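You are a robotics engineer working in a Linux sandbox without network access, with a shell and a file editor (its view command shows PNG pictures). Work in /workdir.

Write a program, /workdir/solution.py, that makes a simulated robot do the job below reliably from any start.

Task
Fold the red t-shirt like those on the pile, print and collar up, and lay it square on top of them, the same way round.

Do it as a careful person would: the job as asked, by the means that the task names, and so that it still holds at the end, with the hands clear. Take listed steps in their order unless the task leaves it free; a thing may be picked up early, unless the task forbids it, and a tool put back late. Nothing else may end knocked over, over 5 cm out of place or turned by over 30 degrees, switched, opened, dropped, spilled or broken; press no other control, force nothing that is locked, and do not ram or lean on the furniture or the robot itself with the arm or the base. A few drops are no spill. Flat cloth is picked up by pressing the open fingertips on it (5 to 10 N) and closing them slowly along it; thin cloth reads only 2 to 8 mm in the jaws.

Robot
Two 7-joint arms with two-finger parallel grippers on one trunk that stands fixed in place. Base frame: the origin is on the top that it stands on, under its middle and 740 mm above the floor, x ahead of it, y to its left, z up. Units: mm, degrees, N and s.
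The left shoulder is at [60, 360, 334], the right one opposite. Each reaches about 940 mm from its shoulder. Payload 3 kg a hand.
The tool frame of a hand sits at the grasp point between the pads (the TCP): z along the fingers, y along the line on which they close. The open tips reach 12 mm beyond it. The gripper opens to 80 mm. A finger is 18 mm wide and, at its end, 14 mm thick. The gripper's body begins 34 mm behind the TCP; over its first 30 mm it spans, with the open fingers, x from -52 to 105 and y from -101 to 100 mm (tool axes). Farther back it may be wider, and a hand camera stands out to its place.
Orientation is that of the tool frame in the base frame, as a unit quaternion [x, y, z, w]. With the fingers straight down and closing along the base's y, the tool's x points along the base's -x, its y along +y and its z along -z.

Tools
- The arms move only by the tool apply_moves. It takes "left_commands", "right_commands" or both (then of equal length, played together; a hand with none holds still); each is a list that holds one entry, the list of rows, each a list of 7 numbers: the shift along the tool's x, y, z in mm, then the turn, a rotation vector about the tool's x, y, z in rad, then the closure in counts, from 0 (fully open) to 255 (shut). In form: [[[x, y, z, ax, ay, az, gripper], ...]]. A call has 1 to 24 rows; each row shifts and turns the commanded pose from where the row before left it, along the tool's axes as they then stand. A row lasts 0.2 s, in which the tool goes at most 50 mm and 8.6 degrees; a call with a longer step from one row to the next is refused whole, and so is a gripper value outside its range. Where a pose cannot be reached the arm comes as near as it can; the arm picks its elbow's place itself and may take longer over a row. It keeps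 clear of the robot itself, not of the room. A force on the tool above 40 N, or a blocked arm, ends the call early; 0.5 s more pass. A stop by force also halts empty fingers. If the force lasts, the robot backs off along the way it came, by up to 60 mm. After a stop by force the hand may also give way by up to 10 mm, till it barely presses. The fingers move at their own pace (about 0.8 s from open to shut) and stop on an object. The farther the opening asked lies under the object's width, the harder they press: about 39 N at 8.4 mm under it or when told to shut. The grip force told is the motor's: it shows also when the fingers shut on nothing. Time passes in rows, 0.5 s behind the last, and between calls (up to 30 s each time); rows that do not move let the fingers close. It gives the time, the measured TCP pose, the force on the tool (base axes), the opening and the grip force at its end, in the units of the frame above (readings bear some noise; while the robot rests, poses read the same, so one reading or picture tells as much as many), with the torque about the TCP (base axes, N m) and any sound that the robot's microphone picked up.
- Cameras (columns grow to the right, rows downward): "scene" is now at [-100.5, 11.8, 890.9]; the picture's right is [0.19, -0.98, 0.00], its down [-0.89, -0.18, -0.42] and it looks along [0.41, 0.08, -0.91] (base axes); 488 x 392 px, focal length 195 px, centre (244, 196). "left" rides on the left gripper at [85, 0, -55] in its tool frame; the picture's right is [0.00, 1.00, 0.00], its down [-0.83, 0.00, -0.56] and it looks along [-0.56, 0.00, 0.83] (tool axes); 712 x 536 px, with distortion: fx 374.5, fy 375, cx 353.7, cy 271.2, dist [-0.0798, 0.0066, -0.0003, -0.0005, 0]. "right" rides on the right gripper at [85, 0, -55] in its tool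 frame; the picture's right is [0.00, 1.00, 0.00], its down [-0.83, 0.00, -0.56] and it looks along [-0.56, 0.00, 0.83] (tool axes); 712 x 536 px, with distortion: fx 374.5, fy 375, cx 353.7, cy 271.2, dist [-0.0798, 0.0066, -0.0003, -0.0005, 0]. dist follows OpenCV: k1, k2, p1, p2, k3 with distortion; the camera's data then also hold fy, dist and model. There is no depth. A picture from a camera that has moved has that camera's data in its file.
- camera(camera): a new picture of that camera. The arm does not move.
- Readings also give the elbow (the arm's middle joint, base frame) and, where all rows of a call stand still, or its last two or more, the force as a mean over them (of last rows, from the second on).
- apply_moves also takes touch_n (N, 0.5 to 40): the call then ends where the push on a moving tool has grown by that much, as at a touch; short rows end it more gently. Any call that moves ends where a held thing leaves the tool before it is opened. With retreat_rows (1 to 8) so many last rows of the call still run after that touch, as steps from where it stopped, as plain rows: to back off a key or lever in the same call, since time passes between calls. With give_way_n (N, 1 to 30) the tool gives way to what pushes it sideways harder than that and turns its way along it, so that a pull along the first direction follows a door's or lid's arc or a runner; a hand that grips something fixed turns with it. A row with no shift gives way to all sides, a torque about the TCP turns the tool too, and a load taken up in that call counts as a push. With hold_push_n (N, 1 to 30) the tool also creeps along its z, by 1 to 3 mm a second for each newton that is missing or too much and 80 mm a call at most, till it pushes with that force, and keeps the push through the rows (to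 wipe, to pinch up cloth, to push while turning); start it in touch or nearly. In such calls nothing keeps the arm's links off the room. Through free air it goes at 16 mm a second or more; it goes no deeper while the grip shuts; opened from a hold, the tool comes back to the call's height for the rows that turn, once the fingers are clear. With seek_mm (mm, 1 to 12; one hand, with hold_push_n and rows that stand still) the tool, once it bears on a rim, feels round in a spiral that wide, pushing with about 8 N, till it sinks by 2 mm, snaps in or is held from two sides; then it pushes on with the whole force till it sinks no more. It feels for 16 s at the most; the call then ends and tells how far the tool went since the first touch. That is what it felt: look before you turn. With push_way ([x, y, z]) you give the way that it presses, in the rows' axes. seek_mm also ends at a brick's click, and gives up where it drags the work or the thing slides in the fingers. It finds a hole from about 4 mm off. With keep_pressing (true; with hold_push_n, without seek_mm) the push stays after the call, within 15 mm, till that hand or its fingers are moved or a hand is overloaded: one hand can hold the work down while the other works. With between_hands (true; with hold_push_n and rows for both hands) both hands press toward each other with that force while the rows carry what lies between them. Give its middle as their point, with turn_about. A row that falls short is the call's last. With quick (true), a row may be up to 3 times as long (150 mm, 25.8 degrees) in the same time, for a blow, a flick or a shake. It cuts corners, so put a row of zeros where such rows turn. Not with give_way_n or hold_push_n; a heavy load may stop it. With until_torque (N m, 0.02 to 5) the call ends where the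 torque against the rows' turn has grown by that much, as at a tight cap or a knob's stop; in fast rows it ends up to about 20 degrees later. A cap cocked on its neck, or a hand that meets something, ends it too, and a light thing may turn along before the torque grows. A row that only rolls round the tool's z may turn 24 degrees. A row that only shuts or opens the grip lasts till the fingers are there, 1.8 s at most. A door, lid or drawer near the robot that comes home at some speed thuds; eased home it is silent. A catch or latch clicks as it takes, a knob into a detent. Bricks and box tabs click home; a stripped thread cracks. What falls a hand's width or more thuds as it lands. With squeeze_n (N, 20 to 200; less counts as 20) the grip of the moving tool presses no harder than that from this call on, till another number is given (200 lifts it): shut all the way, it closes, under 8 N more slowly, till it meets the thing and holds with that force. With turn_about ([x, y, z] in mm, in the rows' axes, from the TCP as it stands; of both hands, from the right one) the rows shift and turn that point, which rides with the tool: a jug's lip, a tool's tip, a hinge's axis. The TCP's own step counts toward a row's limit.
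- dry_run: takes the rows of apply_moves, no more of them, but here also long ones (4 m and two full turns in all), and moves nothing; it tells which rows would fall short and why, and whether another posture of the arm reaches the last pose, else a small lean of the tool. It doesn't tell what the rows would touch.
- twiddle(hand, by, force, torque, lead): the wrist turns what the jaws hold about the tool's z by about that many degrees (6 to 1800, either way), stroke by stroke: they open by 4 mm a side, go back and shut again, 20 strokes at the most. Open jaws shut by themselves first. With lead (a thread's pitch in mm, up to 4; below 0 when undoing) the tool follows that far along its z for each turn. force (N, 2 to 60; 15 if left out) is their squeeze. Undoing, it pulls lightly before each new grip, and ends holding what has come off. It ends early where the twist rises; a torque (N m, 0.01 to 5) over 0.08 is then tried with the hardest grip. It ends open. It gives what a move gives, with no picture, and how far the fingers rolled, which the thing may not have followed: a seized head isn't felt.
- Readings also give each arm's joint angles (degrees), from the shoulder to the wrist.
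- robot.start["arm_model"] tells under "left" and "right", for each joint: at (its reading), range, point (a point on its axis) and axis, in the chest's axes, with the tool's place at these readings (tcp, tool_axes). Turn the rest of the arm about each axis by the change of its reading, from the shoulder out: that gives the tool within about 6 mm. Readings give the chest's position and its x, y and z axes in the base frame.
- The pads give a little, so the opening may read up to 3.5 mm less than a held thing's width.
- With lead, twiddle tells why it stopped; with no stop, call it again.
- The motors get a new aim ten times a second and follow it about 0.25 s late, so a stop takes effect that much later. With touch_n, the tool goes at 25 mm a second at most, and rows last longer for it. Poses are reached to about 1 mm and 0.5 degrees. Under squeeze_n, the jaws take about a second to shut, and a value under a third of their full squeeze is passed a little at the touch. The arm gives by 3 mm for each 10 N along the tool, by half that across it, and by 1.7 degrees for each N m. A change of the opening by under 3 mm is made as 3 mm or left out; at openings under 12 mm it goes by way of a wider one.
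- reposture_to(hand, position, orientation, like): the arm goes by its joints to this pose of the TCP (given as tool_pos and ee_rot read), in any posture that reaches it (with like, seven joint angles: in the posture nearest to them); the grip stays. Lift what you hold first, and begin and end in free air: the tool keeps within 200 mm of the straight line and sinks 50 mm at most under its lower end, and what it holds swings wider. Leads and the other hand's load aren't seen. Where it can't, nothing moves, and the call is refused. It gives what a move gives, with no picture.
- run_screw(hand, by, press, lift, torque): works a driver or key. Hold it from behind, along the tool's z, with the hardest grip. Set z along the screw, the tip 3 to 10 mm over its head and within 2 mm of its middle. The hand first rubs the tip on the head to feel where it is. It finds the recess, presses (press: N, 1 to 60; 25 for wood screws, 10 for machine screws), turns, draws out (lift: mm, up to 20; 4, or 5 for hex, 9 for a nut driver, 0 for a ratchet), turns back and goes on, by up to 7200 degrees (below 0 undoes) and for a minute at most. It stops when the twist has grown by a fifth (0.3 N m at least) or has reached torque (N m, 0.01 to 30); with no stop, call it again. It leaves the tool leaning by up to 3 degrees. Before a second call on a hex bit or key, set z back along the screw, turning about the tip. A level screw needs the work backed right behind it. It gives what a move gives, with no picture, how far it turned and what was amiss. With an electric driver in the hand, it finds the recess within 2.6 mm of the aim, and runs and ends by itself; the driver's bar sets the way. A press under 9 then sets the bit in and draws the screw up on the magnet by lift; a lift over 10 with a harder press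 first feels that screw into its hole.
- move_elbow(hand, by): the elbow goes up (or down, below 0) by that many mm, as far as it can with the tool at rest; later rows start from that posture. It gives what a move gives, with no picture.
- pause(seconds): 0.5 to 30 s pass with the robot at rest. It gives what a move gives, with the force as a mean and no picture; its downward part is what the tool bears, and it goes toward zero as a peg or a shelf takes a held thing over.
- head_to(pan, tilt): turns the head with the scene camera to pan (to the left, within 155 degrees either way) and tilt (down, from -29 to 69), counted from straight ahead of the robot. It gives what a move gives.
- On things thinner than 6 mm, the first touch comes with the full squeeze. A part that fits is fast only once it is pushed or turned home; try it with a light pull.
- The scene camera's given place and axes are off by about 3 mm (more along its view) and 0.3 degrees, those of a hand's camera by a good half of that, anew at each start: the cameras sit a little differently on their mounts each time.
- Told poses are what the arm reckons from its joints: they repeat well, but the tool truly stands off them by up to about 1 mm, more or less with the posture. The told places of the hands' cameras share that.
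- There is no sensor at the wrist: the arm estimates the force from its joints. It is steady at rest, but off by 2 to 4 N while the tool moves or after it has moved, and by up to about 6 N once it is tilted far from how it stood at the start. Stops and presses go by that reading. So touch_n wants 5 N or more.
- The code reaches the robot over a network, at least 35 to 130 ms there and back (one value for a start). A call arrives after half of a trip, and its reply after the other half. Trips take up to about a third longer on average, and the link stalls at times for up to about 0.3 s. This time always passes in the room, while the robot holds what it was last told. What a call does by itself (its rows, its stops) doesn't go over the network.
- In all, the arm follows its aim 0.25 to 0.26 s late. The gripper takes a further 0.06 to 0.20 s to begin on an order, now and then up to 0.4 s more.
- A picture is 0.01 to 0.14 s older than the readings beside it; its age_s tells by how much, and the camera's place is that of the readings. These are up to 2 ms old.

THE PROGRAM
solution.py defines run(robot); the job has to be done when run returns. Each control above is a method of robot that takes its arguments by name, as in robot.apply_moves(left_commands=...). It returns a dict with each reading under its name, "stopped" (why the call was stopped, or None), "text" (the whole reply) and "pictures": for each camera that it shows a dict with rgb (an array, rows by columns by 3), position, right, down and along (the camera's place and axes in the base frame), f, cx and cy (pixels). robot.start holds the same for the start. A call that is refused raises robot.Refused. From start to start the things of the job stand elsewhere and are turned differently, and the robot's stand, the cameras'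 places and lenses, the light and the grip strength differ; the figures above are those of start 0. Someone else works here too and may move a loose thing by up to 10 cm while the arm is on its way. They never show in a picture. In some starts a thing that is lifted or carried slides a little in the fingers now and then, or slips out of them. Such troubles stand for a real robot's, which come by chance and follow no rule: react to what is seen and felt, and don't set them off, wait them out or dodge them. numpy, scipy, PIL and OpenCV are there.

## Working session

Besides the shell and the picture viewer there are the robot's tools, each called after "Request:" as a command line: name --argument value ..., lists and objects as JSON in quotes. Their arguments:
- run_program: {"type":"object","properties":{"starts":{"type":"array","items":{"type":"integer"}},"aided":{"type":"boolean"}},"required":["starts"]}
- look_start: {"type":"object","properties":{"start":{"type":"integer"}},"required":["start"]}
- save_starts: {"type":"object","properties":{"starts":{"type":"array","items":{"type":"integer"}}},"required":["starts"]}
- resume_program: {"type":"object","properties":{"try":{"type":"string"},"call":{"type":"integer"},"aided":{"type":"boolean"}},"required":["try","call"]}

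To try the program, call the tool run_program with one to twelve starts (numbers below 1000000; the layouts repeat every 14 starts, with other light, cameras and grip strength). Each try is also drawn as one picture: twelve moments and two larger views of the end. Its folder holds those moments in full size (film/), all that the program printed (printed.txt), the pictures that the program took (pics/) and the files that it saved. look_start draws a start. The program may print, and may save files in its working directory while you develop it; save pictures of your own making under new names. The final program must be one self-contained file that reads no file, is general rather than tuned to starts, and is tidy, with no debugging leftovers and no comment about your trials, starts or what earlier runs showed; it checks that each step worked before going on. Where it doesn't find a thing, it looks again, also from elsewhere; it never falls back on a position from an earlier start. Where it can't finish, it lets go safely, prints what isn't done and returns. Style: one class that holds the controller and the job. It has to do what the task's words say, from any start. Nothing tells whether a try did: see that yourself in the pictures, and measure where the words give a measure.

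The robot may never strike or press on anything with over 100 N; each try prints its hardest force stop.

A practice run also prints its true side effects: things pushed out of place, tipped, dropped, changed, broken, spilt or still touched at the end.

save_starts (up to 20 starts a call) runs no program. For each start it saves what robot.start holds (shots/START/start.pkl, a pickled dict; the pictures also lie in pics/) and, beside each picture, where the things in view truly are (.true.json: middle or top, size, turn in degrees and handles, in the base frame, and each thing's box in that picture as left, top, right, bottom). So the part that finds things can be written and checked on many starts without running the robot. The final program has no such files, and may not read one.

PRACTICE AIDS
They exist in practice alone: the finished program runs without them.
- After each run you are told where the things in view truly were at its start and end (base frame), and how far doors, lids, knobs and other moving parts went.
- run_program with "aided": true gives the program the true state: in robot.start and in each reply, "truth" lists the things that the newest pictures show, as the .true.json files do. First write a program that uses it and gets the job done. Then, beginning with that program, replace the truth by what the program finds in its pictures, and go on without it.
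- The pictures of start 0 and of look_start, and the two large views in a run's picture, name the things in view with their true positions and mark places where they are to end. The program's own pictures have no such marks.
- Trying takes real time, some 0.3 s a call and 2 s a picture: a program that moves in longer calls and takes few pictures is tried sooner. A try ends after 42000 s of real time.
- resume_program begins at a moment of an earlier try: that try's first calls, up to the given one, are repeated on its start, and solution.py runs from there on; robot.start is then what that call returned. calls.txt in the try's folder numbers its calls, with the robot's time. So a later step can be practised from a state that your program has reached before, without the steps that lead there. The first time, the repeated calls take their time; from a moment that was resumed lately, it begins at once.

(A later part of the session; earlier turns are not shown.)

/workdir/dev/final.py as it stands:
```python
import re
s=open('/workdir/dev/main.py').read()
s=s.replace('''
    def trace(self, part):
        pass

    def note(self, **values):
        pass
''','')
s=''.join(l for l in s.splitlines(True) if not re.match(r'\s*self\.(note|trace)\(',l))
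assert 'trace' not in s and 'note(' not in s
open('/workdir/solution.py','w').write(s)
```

View /tmp/e.png

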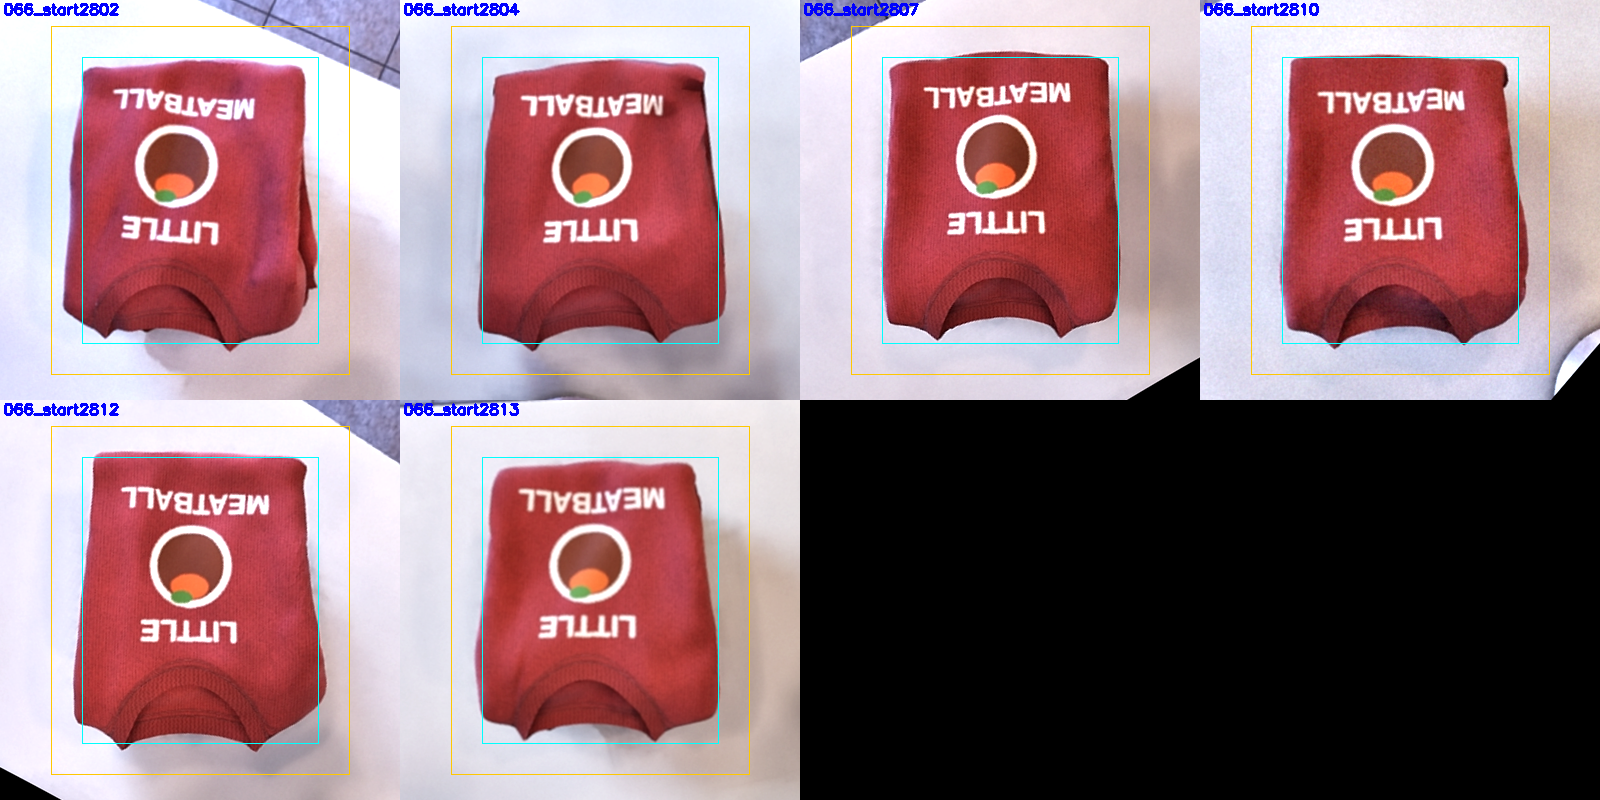

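```bash
cd /workdir && python3 dev/final.py && cp solution.py dev/final_067.py && python3 dev/mock.py 2>&1 | tail -20; wc solution.py; cat solution.py
```

```text
Done: the folded shirt lies 8 mm and 2 degrees off the pile, with 14 mm overhang.
  698  3914 35399 solution.py
"""Folds a red t-shirt like those on a pile and lays it square on top of them.

The shirt stays print up throughout. Both hands pinch it on a fold line, lift it till the
part beyond the line hangs free and lower it on a slant, so that this part lands underneath.
That is done for the right side, for the left side and, onto the pile, for the lower half.
After each step the shirt is looked at again, and what is seen decides on the next step.

A frame is (x, y, yaw in degrees) on the table; its first axis runs from collar to hem and its
second to the left of that. A pose is (position, rotation) of a hand. Lengths are in mm.
"""
import cv2
import numpy as np
from scipy import ndimage
from scipy.optimize import least_squares
from scipy.spatial import cKDTree
from scipy.spatial.transform import Rotation

# The robot
HANDS = ("left", "right")
SIDE = {"left": 1, "right": -1}
SHOULDER = {hand: np.array([60.0, 360.0 * SIDE[hand], 334.0]) for hand in HANDS}
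CAMERA = np.array([85.0, 0.0, -55.0])   # place of a hand's camera in the tool frame
GAZE = 25                               # degrees from the fingers to the middle of its free view
FINGER_LINE = 0.26                      # the fingers show below this line (in focal lengths)
TIPS = 12                               # the fingertips reach this far beyond the TCP
HAND_LENGTH = 207                       # from the TCP to the last joint
WRIST_OFFSET = 88
ARM_REACH = 709                         # from the shoulder to the wrist
BODY = np.array([[30, 100, -34], [-30, 100, -34], [30, -100, -34], [-30, -100, -34],
                 [105, 35, -34], [105, -35, -34]])    # lowest corners of a gripper's body
ELBOW_UP = [25, 0, 0, 130, 0, 60, -160]               # joint angles of a posture clear of the room
UP = np.array([0.0, 0.0, 1.0])
CORNER = np.array([162.0, -170.0])      # the left hand goes no nearer to the trunk or the right arm

# The folds
SIDE_MARGIN = {-1: (-3, -1), 1: (-7, -7)}   # pinches beyond the pile's width, at shoulder and hem
SIDE_GAP = np.array([40, 48])               # cloth that these pinches gather
BOTH_LAYERS = 2.8                           # jaws that hold the front and the back read this at least
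BEND = 15                                   # length of cloth that goes into the last bend
GRIP_ACROSS = 35                            # side by side, the hands are this far from the middle
GRIP_SPLAY = 23                             # and lean apart by so many degrees as they pinch,
CARRY_SPLAY = 27                            # and by so many as they carry
LAY_END = (-11, 4)                          # where they let go, from the middle of the pile's edge
LAY_TURN = 1.2                              # degrees by which the cloth lands askew of the hands

# Seeing
CELL = 1.5
MAP = np.array([-100.0, -600.0]) + CELL * np.moveaxis(np.indices((600, 970), dtype=np.float32), 0, -1)
RED = 0.18
PRINT_MATCH = 0.45

TOLERANCE = 25
MOST_STEPS = 9
STEPS = ("fold the right side under", "fold the left side under",
         "fold the lower half under", "lay it square on the pile")


def axes(yaw):
    """The two level axes of a frame, as rows."""
    cos, sin = np.cos(np.radians(yaw)), np.sin(np.radians(yaw))
    return np.array([[cos, sin], [-sin, cos]])


def to_base(frame, points):
    return np.asarray(points) @ axes(frame[2]) + frame[:2]


def to_frame(frame, points):
    return (np.asarray(points) - frame[:2]) @ axes(frame[2]).T


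def frame_at(frame, point):
    """The same frame with its origin at this point of it."""
    return np.append(to_base(frame, point), frame[2])


def spot(frame, along, across, height):
    return np.append(to_base(frame, [along, across]), height)


def lattice(size):
    """The cells of a map of this size around the origin."""
    shape = np.round(np.asarray(size) / CELL).astype(int)
    return CELL * (np.moveaxis(np.indices(shape), 0, -1) - (shape - 1) / 2)


def wrap(angle):
    return (angle + 180) % 360 - 180


def fingers_down(yaw, tilt=0.0, roll=0.0):
    """At yaw 0 the camera is on the robot's side; tilt swings the fingers toward the camera."""
    return Rotation.from_euler("ZYX", [yaw, 180 + tilt, roll], degrees=True)


def about_up(yaw):
    return Rotation.from_euler("z", yaw, degrees=True)


def split_turn(hand, turn):
    """A hand's rotation as a yaw, counted within its wrist's range, and the lean that is left."""
    _, _, z, w = (turn * fingers_down(0).inv()).as_quat()
    yaw = wrap(2 * np.degrees(np.arctan2(z, w)) + 90 * SIDE[hand]) - 90 * SIDE[hand]
    return yaw, about_up(-yaw) * turn


class ShirtFolder:
    def __init__(self, robot):
        self.robot = robot
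        self.state = robot.start
        self.gap = {hand: self.state[hand + "_finger_gap"] for hand in HANDS}
        self.rest = None        # while the hands are on cloth: the poses in which to let go of it
        self.least_pinch = BOTH_LAYERS
        self.steps_done = 0
        self.shirt = None       # frame at the middle of the hem
        self.shirt_patch = None
        self.outline = None     # of the flat shirt, in its frame
        self.design = None      # map of the print
        self.design_at = None   # the print's middle in the shirt's frame
        self.pile = None        # frame at the middle of the pile's top
        self.pile_patch = None
        self.pile_size = None
        self.pile_top = 50      # a guess till it is measured
        self.pile_design_at = None

    # ------------------------------------------------------------------ moving

    def pose(self, hand):
        return (np.array(self.state[hand + "_tool_pos"], float),
                Rotation.from_quat(self.state[hand + "_ee_rot"]))

    def poses(self, hands=HANDS):
        return {hand: self.pose(hand) for hand in hands}

    @staticmethod
    def shifted(poses, shift):
        return {hand: (place + shift, turn) for hand, (place, turn) in poses.items()}

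    def rows(self, hand, poses, gaps):
        rows = []
        for (place, turn), (goal, goal_turn), gap in zip([self.pose(hand)] + poses, poses, gaps):
            rows.append(turn.inv().apply(goal - place).tolist()
                        + (turn.inv() * goal_turn).as_rotvec().tolist()
                        + [float(np.clip(255 * (1 - gap / 80), 0, 255))])
        return rows

    def plan(self, stops, step, least_rows):
        """Cuts the straight ways through the stops, each {hand: pose}, into poses a row apart."""
        way = [self.poses(stops[0])]
        for stop in stops:
            legs, count = {}, least_rows
            for hand, (goal, goal_turn) in stop.items():
                place, turn = way[-1][hand]
                yaw, lean = split_turn(hand, turn)
                goal_yaw, goal_lean = split_turn(hand, goal_turn)
                swing = (lean.inv() * goal_lean).as_rotvec()
                legs[hand] = place, goal - place, yaw, goal_yaw - yaw, lean, swing
                angle = np.hypot(goal_yaw - yaw, np.degrees(np.linalg.norm(swing)))
                count = int(np.ceil(max(count, np.linalg.norm(goal - place) / step, angle / 7.8)))
            for part in np.arange(1, count + 1) / count:
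                way.append({hand: (place + part * shift,
                                   about_up(yaw + part * spin) * lean * Rotation.from_rotvec(part * swing))
                            for hand, (place, shift, yaw, spin, lean, swing) in legs.items()})
        return way[1:]

    def travel(self, *stops, step=45, least_rows=1, gap=None, tries=3, **options):
        """Moves the hands through the stops, while their fingers go evenly to the gap, or each to its own."""
        way = self.plan(stops, step, least_rows)
        commands = {}
        for hand in way[0]:
            last_gap = self.gap[hand] if gap is None else np.broadcast_to(gap, 2)[HANDS.index(hand)]
            gaps = np.linspace(self.gap[hand], last_gap, len(way) + 1)[1:25]
            commands[hand + "_commands"] = [self.rows(hand, [poses[hand] for poses in way[:24]], gaps)]
            self.gap[hand] = gaps[-1]
        self.state = self.robot.apply_moves(**commands, **options)
        reason, left_over = self.state["stopped"], way[24:]
        if reason:
            # The arms may stall as they avoid each other; they then go on from where they are.
            if "other arm" not in reason or tries == 1:
                raise RuntimeError(reason)
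            nearest = np.argmin([sum(np.linalg.norm(place - self.pose(hand)[0])
                                     for hand, (place, _) in poses.items()) for poses in way])
            left_over, tries = way[nearest + 1:] or way[-1:], tries - 1
        if left_over:
            self.travel(*left_over, step=step, gap=gap, tries=tries, **options)

    def raise_elbows(self):
        """Undoes any drift of the elbows toward the wall or the other arm; the hands stay."""
        for hand in HANDS:
            try:
                self.state = self.robot.reposture_to(hand=hand, position=self.state[hand + "_tool_pos"],
                                                     orientation=self.state[hand + "_ee_rot"], like=ELBOW_UP)
            except self.robot.Refused as refusal:
                print(f"The {hand} arm keeps its posture: {refusal}")

    def press_on(self, poses):
        """Comes down gently to the poses, which are on the cloth, and presses the fingertips on it."""
        self.rest = self.shifted(poses, 10 * UP)
        self.travel(*[self.shifted(poses, height * UP) for height in (35, 20, 10, 5, 3, 2, 1, 0)])
        self.travel(self.poses(), least_rows=2, hold_push_n=7)

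    def approach(self, poses, gap):
        """Goes over the poses, and makes sure that the shirt still lies as it was seen."""
        self.travel(self.shifted(poses, 55 * UP), gap=gap)
        if self.has_moved(self.picture("scene"), self.shirt_patch, 15, self.pile_patch):
            raise RuntimeError("the shirt was moved")

    def pinch(self, poses, gap, toward=0.0):
        """Gathers the cloth between the fingers; toward one of them, which stays, if its side is given."""
        self.approach(poses, gap)
        self.press_on(poses)
        pressed = self.poses()
        try:
            self.travel({hand: (place + (self.gap[hand] / 2 - 2) * toward, turn)
                         for hand, (place, turn) in pressed.items()}, least_rows=5, gap=0, hold_push_n=7)
            self.state = self.robot.pause(seconds=0.5)
            self.check_hold(self.least_pinch)
        except RuntimeError:
            # Opened while they still press, the fingers spread the cloth flat again.
            self.travel(pressed, least_rows=5, gap=gap + 10, hold_push_n=7)
            self.least_pinch *= 0.95    # in case this shirt is thinner
            raise

    def check_hold(self, least=1.0):
        for hand in HANDS:
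            if self.state[hand + "_finger_gap"] < least:
                raise RuntimeError(f"the {hand} hand holds too little cloth")

    def let_go(self, away=None):
        """Opens the fingers and takes them off the cloth: to these poses, or else back and up."""
        self.travel(self.poses(), gap=max(33, *self.gap.values()))
        self.rest = away or {hand: (place + 40 * UP - turn.apply(30 * UP), turn)
                             for hand, (place, turn) in self.poses().items()}
        self.travel(self.rest, step=28)
        self.rest = None

    def put_down(self):
        """After a setback: lowers what the hands still hold and lets go of it."""
        if self.rest:
            self.travel(self.rest, step=20)
            self.let_go()

    @staticmethod
    def side_by_side(hand, frame, along, height, roll, splay, twist=0.0, across=GRIP_ACROSS):
        """Pose with the fingertips at this place, closing along the frame, the camera outward.

        Roll points the fingers toward the collar, and splay leans the hand away from the other.
        """
        turn = (Rotation.from_euler("ZY", [frame[2] + twist, roll], degrees=True)
                * fingers_down(-90 * SIDE[hand], -splay))
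        return spot(frame, along, SIDE[hand] * across, height) - turn.apply(TIPS * UP), turn

    @staticmethod
    def excess(hand, place, turn):
        """By how much a pose overstretches the arm and comes too near the left shoulder."""
        fingers = turn.apply(UP)
        flange = place - HAND_LENGTH * fingers
        inward = np.cross(fingers, np.cross(SHOULDER[hand] - flange, fingers))
        wrist = flange + WRIST_OFFSET * inward / np.linalg.norm(inward)
        parts = np.vstack([place + turn.apply([[0, 100, -50], [0, -100, -50], [105, 0, -60]]), wrist])
        room = np.linalg.norm((parts - SHOULDER["left"])[:, :2], axis=1)
        return np.maximum(0, np.append(np.linalg.norm(wrist - SHOULDER[hand]) - ARM_REACH,
                                       np.array([110, 110, 100, 180]) - room))

    def within_reach(self, hand, frame, along, height, roll):
        """Like side_by_side, but leaning the hand as the arm's reach and the pile under it demand."""
        def pose_for(change):
            return self.side_by_side(hand, frame, along + 0.15 * change[1],
                                     *(change + [height, roll, CARRY_SPLAY, 0]))

        def cost(change):
            place, turn = pose_for(change)
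            body = place + turn.apply(BODY)
            floor = np.where(to_frame(frame, body[:, :2])[:, 0] < along - 50, self.pile_top + 35, 12)
            return np.concatenate([change / [8, 25, 10, 15], self.excess(hand, place, turn) / 2,
                                   np.maximum(0, floor - body[:, 2]) / 2])

        return pose_for(least_squares(cost, np.ones(4), bounds=([0, -90, 0, -30], [20, 20, 25, 10])).x)

    @staticmethod
    def view_pose(target, yaw, slant, distance):
        """Pose of a hand whose camera has the target in the middle of its free view."""
        turn = fingers_down(yaw, GAZE - slant)
        gaze = np.array([-np.sin(np.radians(GAZE)), 0, np.cos(np.radians(GAZE))])
        return target - turn.apply(distance * gaze + CAMERA), turn

    # ------------------------------------------------------------------ seeing

    def picture(self, camera):
        return dict(self.robot.camera(camera=camera)["pictures"][camera], camera=camera)

    @staticmethod
    def redness(picture, points, height):
        """How red the picture is at these places of a level plane; NaN where it doesn't show them."""
        red, green, blue = np.moveaxis(np.asarray(picture["rgb"], np.float32), -1, 0)
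        score = (red - green - 1.5 * np.maximum(green - blue, 0)) / (red + green + 20)
        camera_axes = np.array([picture["right"], picture["down"], picture["along"]]).T
        seen = points @ camera_axes[:2] + (height * UP - picture["position"]) @ camera_axes
        depth = np.maximum(seen[..., 2], 1.0)
        x, y = np.clip(seen[..., 0] / depth, -3, 3), np.clip(seen[..., 1] / depth, -3, 3)
< truncated lines 304-404 >
...                   "right": self.view_pose(np.array([ahead, middle[1], 0]), 180, GAZE, 560)})
            self.raise_elbows()
            picture = self.picture("right")
            patch = self.patch_near(self.redness(picture, MAP, 3), middle)
            if patch and patch["whole"] and abs(patch["centre"][1] - middle[1]) < 50:
                self.shirt_patch = patch
                return picture
            if patch:
                middle = patch["centre"]
        raise RuntimeError("the shirt could not be seen whole")

    def learn_shirt(self):
        """Notes the flat shirt's outline and print, in the frame that its symmetry gives."""
        picture = self.see_shirt()
        patch = self.shirt_patch
        outline, tree = patch["outline"], cKDTree(patch["outline"])

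        def frame_of(guess):
            return frame_at(np.append(patch["centre"], guess[0]), [0, guess[1]])

        def asymmetry(guess):
            frame = frame_of(guess)
            return tree.query(to_base(frame, to_frame(frame, outline[::3]) * [1, -1]))[0]

        rough = min(range(-90, 90, 3), key=lambda yaw: asymmetry([yaw, 0]).mean())
        middle = frame_of(least_squares(asymmetry, [rough + 0.5, 0.5], loss="cauchy", f_scale=3).x)
        along, across = to_frame(middle, outline).T
        if along[np.abs(across).argmax()] > 0 or abs(middle[2]) > 45 or len(patch["print"]) < 100:
            raise RuntimeError("the shirt doesn't lie print up with its collar toward the robot")
        self.shirt = frame_at(middle, [np.median(along[(along > 0) & (np.abs(across) < 120)]), 0])
        self.outline = to_frame(self.shirt, outline)
        low, high = np.percentile(to_frame(self.shirt, patch["print"]), [1, 99], axis=0)
        self.design_at = (low + high) / 2
        cells = to_base(self.shirt, self.design_at + lattice(high - low + 6))
        self.design = np.clip(self.redness(picture, cells, 3), 0, 2 * RED)

    def locate_shirt(self):
        """Finds the shirt's frame anew, and how many of its sides lie folded under."""
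        half = self.pile_size[1] / 2
        shapes = [np.clip(self.outline, [-np.inf, low], [np.inf, high])
                  for low, high in ((-np.inf, np.inf), (-half, np.inf), (-half, half))]
        for _ in range(2):
            picture = self.see_shirt()
            design = self.find_print(picture, self.shirt_patch["centre"], 6)
            if design is None:
                continue
            guess = frame_at(design, -self.design_at)
            seen = to_frame(guess, self.shirt_patch["outline"])
            misfits = [max(np.percentile(cKDTree(one).query(other)[0], 98)
                           for one, other in ((seen, shape), (shape, seen))) for shape in shapes]
            if min(misfits) < 40:
                break
        else:
            raise RuntimeError("the shirt lies crumpled")
        self.steps_done = int(np.argmin(misfits))
        if self.steps_done == 2:
            self.shirt = self.strip_frame(picture, guess)
        else:
            flat = self.outline[self.outline[:, 1] > (60 if self.steps_done else -np.inf)]
            tree = cKDTree(self.shirt_patch["outline"])
            self.shirt = least_squares(lambda frame: tree.query(to_base(frame, flat))[0], guess,
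                                       loss="cauchy", f_scale=3).x

    def strip_frame(self, picture, guess):
        """The frame of the shirt with both sides folded, midway between its long edges."""
        patch = self.patch_near(self.redness(picture, MAP, 8), self.shirt_patch["centre"])
        along, across = to_frame(guess, patch["outline"]).T
        body = (along > along.min() + 45) & (along < along.max() - 45)
        edges = [np.polyfit(along[edge], across[edge], 1)
                 for edge in (body & (across > 0), body & (across < 0))]
        slope, offset = np.mean(edges, axis=0)
        hem = np.median(along[(along > along.mean()) & (np.abs(across) < 60)])
        return frame_at(guess, [hem, offset + slope * hem]) + [0, 0, np.degrees(slope)]

    def see_pile(self):
        """Two pictures from above, each with all of the pile in it."""
        pictures = []
        for _ in range(6):
            picture = self.look_down(self.pile_patch["centre"], 70 if pictures else -70)
            patch = self.patch_near(self.redness(picture, MAP, self.pile_top), self.pile_patch["centre"])
            if patch is None:
                self.find_things()
                continue
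            self.pile_patch = patch
            if patch["whole"]:
                pictures.append(picture)
            if len(pictures) == 2:
                return pictures
        raise RuntimeError("the pile could not be seen whole")

    def measure_pile(self):
        """Takes the pile's height, size and place from two views, and its way round from the print."""
        for _ in range(2):
            pictures = self.see_pile()
            centre = self.pile_patch["centre"]
            middle = centre + lattice([110, 110])
            top = max(range(5, 160), key=lambda height: np.corrcoef(
                [np.nan_to_num(self.redness(picture, middle, height)).ravel() for picture in pictures])[0, 1])
            design = self.find_print(pictures[1], centre, top, spread=180)
            if design is not None:
                break
        else:
            raise RuntimeError("no print shows on the pile")
        rim = np.minimum(*[self.redness(picture, MAP, top - 8) for picture in pictures])
        self.pile_top, self.pile_patch = top, self.patch_near(rim, centre)
        outline = to_frame(design, self.pile_patch["outline"])
        self.pile_size = np.ptp(outline, axis=0)
        self.pile_design_at = -(outline.min(0) + outline.max(0)) / 2
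        self.pile = frame_at(design, -self.pile_design_at)

    def follow_pile(self):
        """With the hands full: finds the pile anew from the head if it has been moved."""
        picture = self.picture("scene")
        if self.has_moved(picture, self.pile_patch, self.pile_top, self.shirt_patch):
            near = to_base(self.pile, self.pile_design_at)
            design = self.find_print(picture, near, self.pile_top, self.pile[2])
            if design is not None:
                self.pile = frame_at(design, -self.pile_design_at)

    # ------------------------------------------------------------------ the job

    def fold_line(self, side):
        """The pinches of a side fold in the shirt's frame: at the shoulder and at the hem."""
        at_shoulder, at_hem = self.pile_size[1] / 2 + np.array(SIDE_MARGIN[side])
        shoulder = self.outline[np.abs(np.abs(self.outline[:, 1]) - at_shoulder) < 3, 0].min()
        return {"left": np.array([shoulder + 20, side * at_shoulder]),
                "right": np.array([-25, side * at_hem])}

    def work_place(self):
        """The shirt's frame with its fold lines in reach and room to fold it, clear of the pile."""
        pile = cKDTree(self.pile_patch["outline"])
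        for room in range(75, 0, -3):
            frame = np.append(CORNER + [0, room] - self.fold_line(-1)["left"], 0)
            if pile.query(to_base(frame, self.outline))[0].min() > 28:
                break
        return frame

    def expect_shirt_at(self, frame, across=0):
        self.shirt_patch["centre"] = to_base(frame, [self.outline[:, 0].mean(), across])

    def slide_to(self, goal):
        """Slides the flat shirt over the table under the fingertips of both hands."""
        def hands_at(frame, height):
            return {hand: (spot(frame, part * self.outline[:, 0].min(), 0, height),
                           fingers_down(frame[2] + 180))
                    for hand, part in zip(HANDS, (0.7, 0.11))}

        self.approach(hands_at(self.shirt, TIPS + 2), 80)
        self.press_on(hands_at(self.shirt, TIPS + 2))
        pressed = np.mean([self.pose(hand)[0][2] for hand in HANDS])
        self.rest = hands_at(goal, pressed + 10)
        self.travel(*[hands_at(frame, pressed) for frame in np.linspace(self.shirt, goal, 4)[1:]],
                    step=10, hold_push_n=7)
        self.let_go()
        self.expect_shirt_at(goal)

    def fold_side(self, side):
        """Lifts the fold line till the sleeve hangs free, and lays it down outward over the sleeve."""
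        line = self.fold_line(side)
        sleeve = np.abs(self.outline[:, 1]).max() - abs(line["left"][1])

        def hands_at(frame, inward, height, roll=0):
            """Each number holds for both hands; a pair is for the shoulder and the hem."""
            return {hand: (spot(frame, *(line[hand] - [0, side * inward]), height),
                           fingers_down(frame[2] + 180, 0, -side * roll))
                    for hand, inward, roll in zip(HANDS, np.broadcast_to(inward, 2), np.broadcast_to(roll, 2))}

        if side < 0:
            goal, crest = np.append(CORNER - line["left"], 0), (sleeve + 13, sleeve + 13)
        else:
            goal, crest = self.shirt, (sleeve - 6, sleeve + 2)
        self.pinch(hands_at(self.shirt, 0, TIPS + 2), SIDE_GAP, np.append(-side * axes(self.shirt[2])[1], 0))
        # Straight up at first, lest the cloth roll up a sleeve that already lies under it.
        self.travel(self.shifted(self.poses(), 33 * UP), hands_at(self.shirt, 75, 95), hands_at(goal, *crest),
                    step=20)
        self.check_hold()
        self.rest = hands_at(goal, (0, 4), 24, (10, 18))
        self.travel(hands_at(goal, 88, 90, (8, 30)), hands_at(goal, (28, 32), 42, (10, 30)), self.rest, step=20)
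        self.let_go(hands_at(goal, 0, 80))
        self.expect_shirt_at(goal, 30 if side < 0 else 0)

    def lift_by_middle(self):
        """Pinches the folded strip side by side where its last fold goes, and lets both halves hang."""
        fold = self.outline[:, 0].min() + self.pile_size[0] + BEND

        def hands_at(along, height, splay, across=GRIP_ACROSS):
            return {hand: self.side_by_side(hand, self.shirt, along, height, 0, splay, across=across)
                    for hand in HANDS}

        self.travel(hands_at(fold + 60, 190, GRIP_SPLAY, 150))
        self.pinch(hands_at(fold, 7, GRIP_SPLAY), 48)
        self.travel(hands_at(fold, 90, GRIP_SPLAY + 2), hands_at(fold + 40, 250, CARRY_SPLAY), step=20)
        self.check_hold()

    def lay_on_pile(self):
        """Sets the hanging collar end down on the pile's and draws the rest out over the pile."""
        def hands_at(frame, along, height, roll):
            return {hand: self.within_reach(hand, frame, along, self.pile_top + height, roll)
                    for hand in HANDS}

        end = frame_at(self.pile, [self.pile_size[0] / 2 + LAY_END[0], LAY_END[1]]) + [0, 0, LAY_TURN]
        hanging = self.pile_size[0] - 27
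        first = frame_at(end, [-hanging, 0])
        here = np.append((self.pose("left")[0] + self.pose("right")[0])[:2] / 2, self.shirt[2])
        beside = np.array([max(first[0], 330), first[1] - 90, first[2]])
        self.travel(*[hands_at(here + part * (beside - here), 0, hanging + 50, 55 * min(1, 1.5 * part))
                      for part in np.linspace(0, 1, 7)[1:]],
                    *[hands_at(frame, 0, hanging + 45, 60) for frame in np.linspace(beside, first, 4)[1:]],
                    step=28)
        self.check_hold()
        slant = np.linspace([-hanging, hanging + 10, 60], [-25, 38, 45], 7)
        self.rest, self.steps_done = hands_at(end, 0, 28, 45), 3
        self.travel(*[hands_at(end, *stop) for stop in slant], self.rest, step=15)
        self.let_go()

    def pat_fold(self):
        """Takes the right hand away, and presses the last fold flat with the left."""
        self.travel({"right": (np.array([420, 80, 260]), fingers_down(90))}, gap=80)
        self.travel(self.shifted(self.poses(["left"]), 60 * UP), gap=80)
        turn = fingers_down(self.pile[2], 18)

        def hand_at(across, height):
            tips = spot(self.pile, self.pile_size[0] / 2 - 26, across, self.pile_top + height)
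            return {"left": (tips - turn.apply(TIPS * UP), turn)}

        self.travel(hand_at(28, 150))
        for across in (28, -28):
            self.rest = hand_at(across, 70)
            self.travel(self.rest, hand_at(across, 45))
            self.travel(hand_at(across, 22), step=6)
            self.travel(hand_at(across, 22), least_rows=2, hold_push_n=3)
            self.travel(self.rest, step=25)
        self.rest = None

    def inspect(self):
        """Checks from above that the shirt lies like the one under it."""
        picture = self.look_down(self.pile[:2])
        design = self.find_print(picture, self.pile[:2], self.pile_top + 30, self.pile[2])
        patch = self.patch_near(self.redness(picture, MAP, self.pile_top + 15), self.pile[:2])
        if design is None or patch is None:
            raise RuntimeError("the print doesn't show smooth on top")
        offset = np.abs(to_frame(self.pile, design[:2]) - self.pile_design_at).max()
        overhang = (np.abs(to_frame(self.pile, patch["outline"])) - self.pile_size / 2).max()
        turned = abs(wrap(design[2] - self.pile[2]))
        result = f"{offset:.0f} mm and {turned:.0f} degrees off the pile, with {overhang:.0f} mm overhang"
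        if max(offset, overhang) > TOLERANCE or turned > 10:
            raise RuntimeError(f"the shirt lies {result}")
        print(f"Done: the folded shirt lies {result}.")

    def next_step(self):
        """Does what the shirt needs next, as it was last seen."""
        if self.steps_done == 2:
            self.measure_pile()
            self.lift_by_middle()
            self.follow_pile()
            self.lay_on_pile()
        elif self.steps_done == 1:
            self.fold_side(1)
        else:
            place = self.work_place()
            if np.abs(to_base(place, self.outline) - to_base(self.shirt, self.outline)).max() > 15:
                self.slide_to(place)
            else:
                self.fold_side(-1)

    def attempt(self, step):
        try:
            step()
        except RuntimeError as setback:
            print(f"Setback: {setback}.")
            self.put_down()

    def fold_and_stack(self):
        self.find_things()
        self.learn_shirt()
        self.measure_pile()
        for _ in range(MOST_STEPS):
            self.locate_shirt()
            self.attempt(self.next_step)
            if self.steps_done == 3:
                self.attempt(self.pat_fold)
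                self.inspect()
                return
        raise RuntimeError("there were too many setbacks")

    def run(self):
        try:
            self.fold_and_stack()
        except (RuntimeError, self.robot.Refused) as trouble:
            print(f"Not done: {', '.join(STEPS[self.steps_done:])}. Reason: {trouble}.")
            try:
                self.put_down()
            except (RuntimeError, self.robot.Refused):
                self.robot.apply_moves(**{hand + "_commands": [[[0] * 7] * 4] for hand in HANDS})


def run(robot):
    ShirtFolder(robot).run()
```

```bash
cd /workdir && sed -n 300,408p solution.py; awk 'length>115' solution.py
```

```text
        x, y = np.clip(seen[..., 0] / depth, -3, 3), np.clip(seen[..., 1] / depth, -3, 3)
        if picture.get("dist") is not None:
            k1, k2, p1, p2, k3 = picture["dist"]
            r2 = x * x + y * y
            gain = 1 + r2 * (k1 + r2 * (k2 + r2 * k3))
            x, y = (x * gain + 2 * p1 * x * y + p2 * (r2 + 2 * x * x),
                    y * gain + p1 * (r2 + 2 * y * y) + 2 * p2 * x * y)
        column = picture["cx"] + picture["f"] * x
        row = picture["cy"] + picture.get("fy", picture["f"]) * y
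        values = cv2.remap(score, column.astype(np.float32), row.astype(np.float32),
                           cv2.INTER_LINEAR, borderValue=np.nan)
        if picture["camera"] in HANDS:
            values[y > FINGER_LINE] = np.nan
        return values

    @staticmethod
    def patches(redness):
        """The red patches on a map of the table, the largest first."""
        red = redness > RED
        solid = ndimage.binary_fill_holes(ndimage.binary_closing(red, iterations=2))
        labels, count = ndimage.label(ndimage.binary_opening(solid, iterations=3))
        areas = np.bincount(labels.ravel()) * CELL ** 2
        unseen = ndimage.binary_dilation(np.isnan(redness), iterations=2)
        found = []
        for label in range(1, count + 1):
            if areas[label] > 5000:
                mask = labels == label
                found.append({"mask": mask,
                              "area": areas[label],
                              "centre": MAP[mask].mean(0),
                              "outline": MAP[mask & ~ndimage.binary_erosion(mask)],
                              "print": MAP[ndimage.binary_erosion(mask, iterations=2) & ~red],
                              "whole": not (mask & unseen).any()})
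        return sorted(found, key=lambda patch: -patch["area"])

    def patch_near(self, redness, place):
        found = [patch for patch in self.patches(redness)
                 if np.linalg.norm(patch["centre"] - place) < 250]
        return min(found, key=lambda patch: np.linalg.norm(patch["centre"] - place), default=None)

    def has_moved(self, picture, patch, height, other):
        """Whether the picture shows red cloth next to where this patch was, the other one aside."""
        cloth = np.minimum(self.redness(picture, MAP, 0), self.redness(picture, MAP, height)) > RED
        to_patch, to_other = (CELL * ndimage.distance_transform_edt(~known["mask"])
                              for known in (patch, other))
        astray = cloth & (to_patch > 20) & (to_patch < 100) & (to_other > 50)
        return astray.sum() * CELL ** 2 > 600

    def find_print(self, picture, near, height, about_yaw=0, spread=48):
        """The frame at the middle of the print that lies near a place; None if none shows."""
        cells = lattice(CELL * np.array(self.design.shape) + 240)
        margin = (np.array(cells.shape[:2]) - self.design.shape) / 2
        wanted = ndimage.gaussian_laplace(self.design, 2)
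        energy = np.sum(wanted ** 2)

        def match(yaw):
            frame = np.append(near, wrap(yaw))
            seen = np.nan_to_num(self.redness(picture, to_base(frame, cells), height))
            seen = ndimage.gaussian_laplace(np.clip(seen, 0, 2 * RED), 2)
            contrast = cv2.matchTemplate(seen ** 2, np.ones_like(wanted), cv2.TM_CCORR) / energy
            contrast = np.sqrt(np.maximum(contrast, 0.05))      # so that a blank area can't match
            scores = cv2.matchTemplate(seen, wanted, cv2.TM_CCORR) / energy / contrast
            best = np.unravel_index(scores.argmax(), scores.shape)
            return scores[best], frame_at(frame, CELL * (best - margin))

        rough = max(about_yaw + np.arange(-spread, spread + 1, 6), key=lambda yaw: match(yaw)[0])
        score, design = max(map(match, rough + np.arange(-3, 3.1, 0.5)), key=lambda found: found[0])
        return design if score > PRINT_MATCH else None

    def look_down(self, place, aside=0):
        """A picture by the left hand from straight above a place, or from that far beside it."""
        x, y = place - SHOULDER["left"][:2]
        frame = np.append(place, np.degrees(np.arctan2(y, x)))
        self.travel({"left": self.view_pose(spot(frame, 0, aside, self.pile_top), frame[2], 0, 380)}, gap=80)
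        return self.picture("left")

    def find_things(self):
        """Finds roughly where the shirt and the pile are: the two largest red patches."""
        for head in (None, (15, 65), (45, 60), (-20, 60)):
            if head:
                self.state = self.robot.head_to(pan=head[0], tilt=head[1])
            found = self.patches(self.redness(self.picture("scene"), MAP, self.pile_top / 2))
            if found:
                self.shirt_patch = found[0]
            if len(found) > 1:
                self.pile_patch = found[1]
                return
        if self.shirt_patch is None:
            raise RuntimeError("no red shirt was found")
        for place in SHOULDER["left"][:2] + [[300, 0], [250, 250]]:
            for patch in self.patches(self.redness(self.look_down(place), MAP, self.pile_top / 2)):
                if not (patch["mask"] & self.shirt_patch["mask"]).any():
                    self.pile_patch = patch
                    return
        raise RuntimeError("no pile was found")

    def see_shirt(self):
        """Looks at the shirt on the table from beyond its hem, till all of it is in the picture."""
        middle = self.shirt_patch["centre"]
        for ahead in (375, 375, 335, 415):
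            self.travel({"left": (np.array([430, max(middle[1] + 300, 200), 260]), fingers_down(-180)),
                         "right": self.view_pose(np.array([ahead, middle[1], 0]), 180, GAZE, 560)})
            self.raise_elbows()
            picture = self.picture("right")
            patch = self.patch_near(self.redness(picture, MAP, 3), middle)
            if patch and patch["whole"] and abs(patch["centre"][1] - middle[1]) < 50:
                self.shirt_patch = patch
                return picture
            if patch:
```

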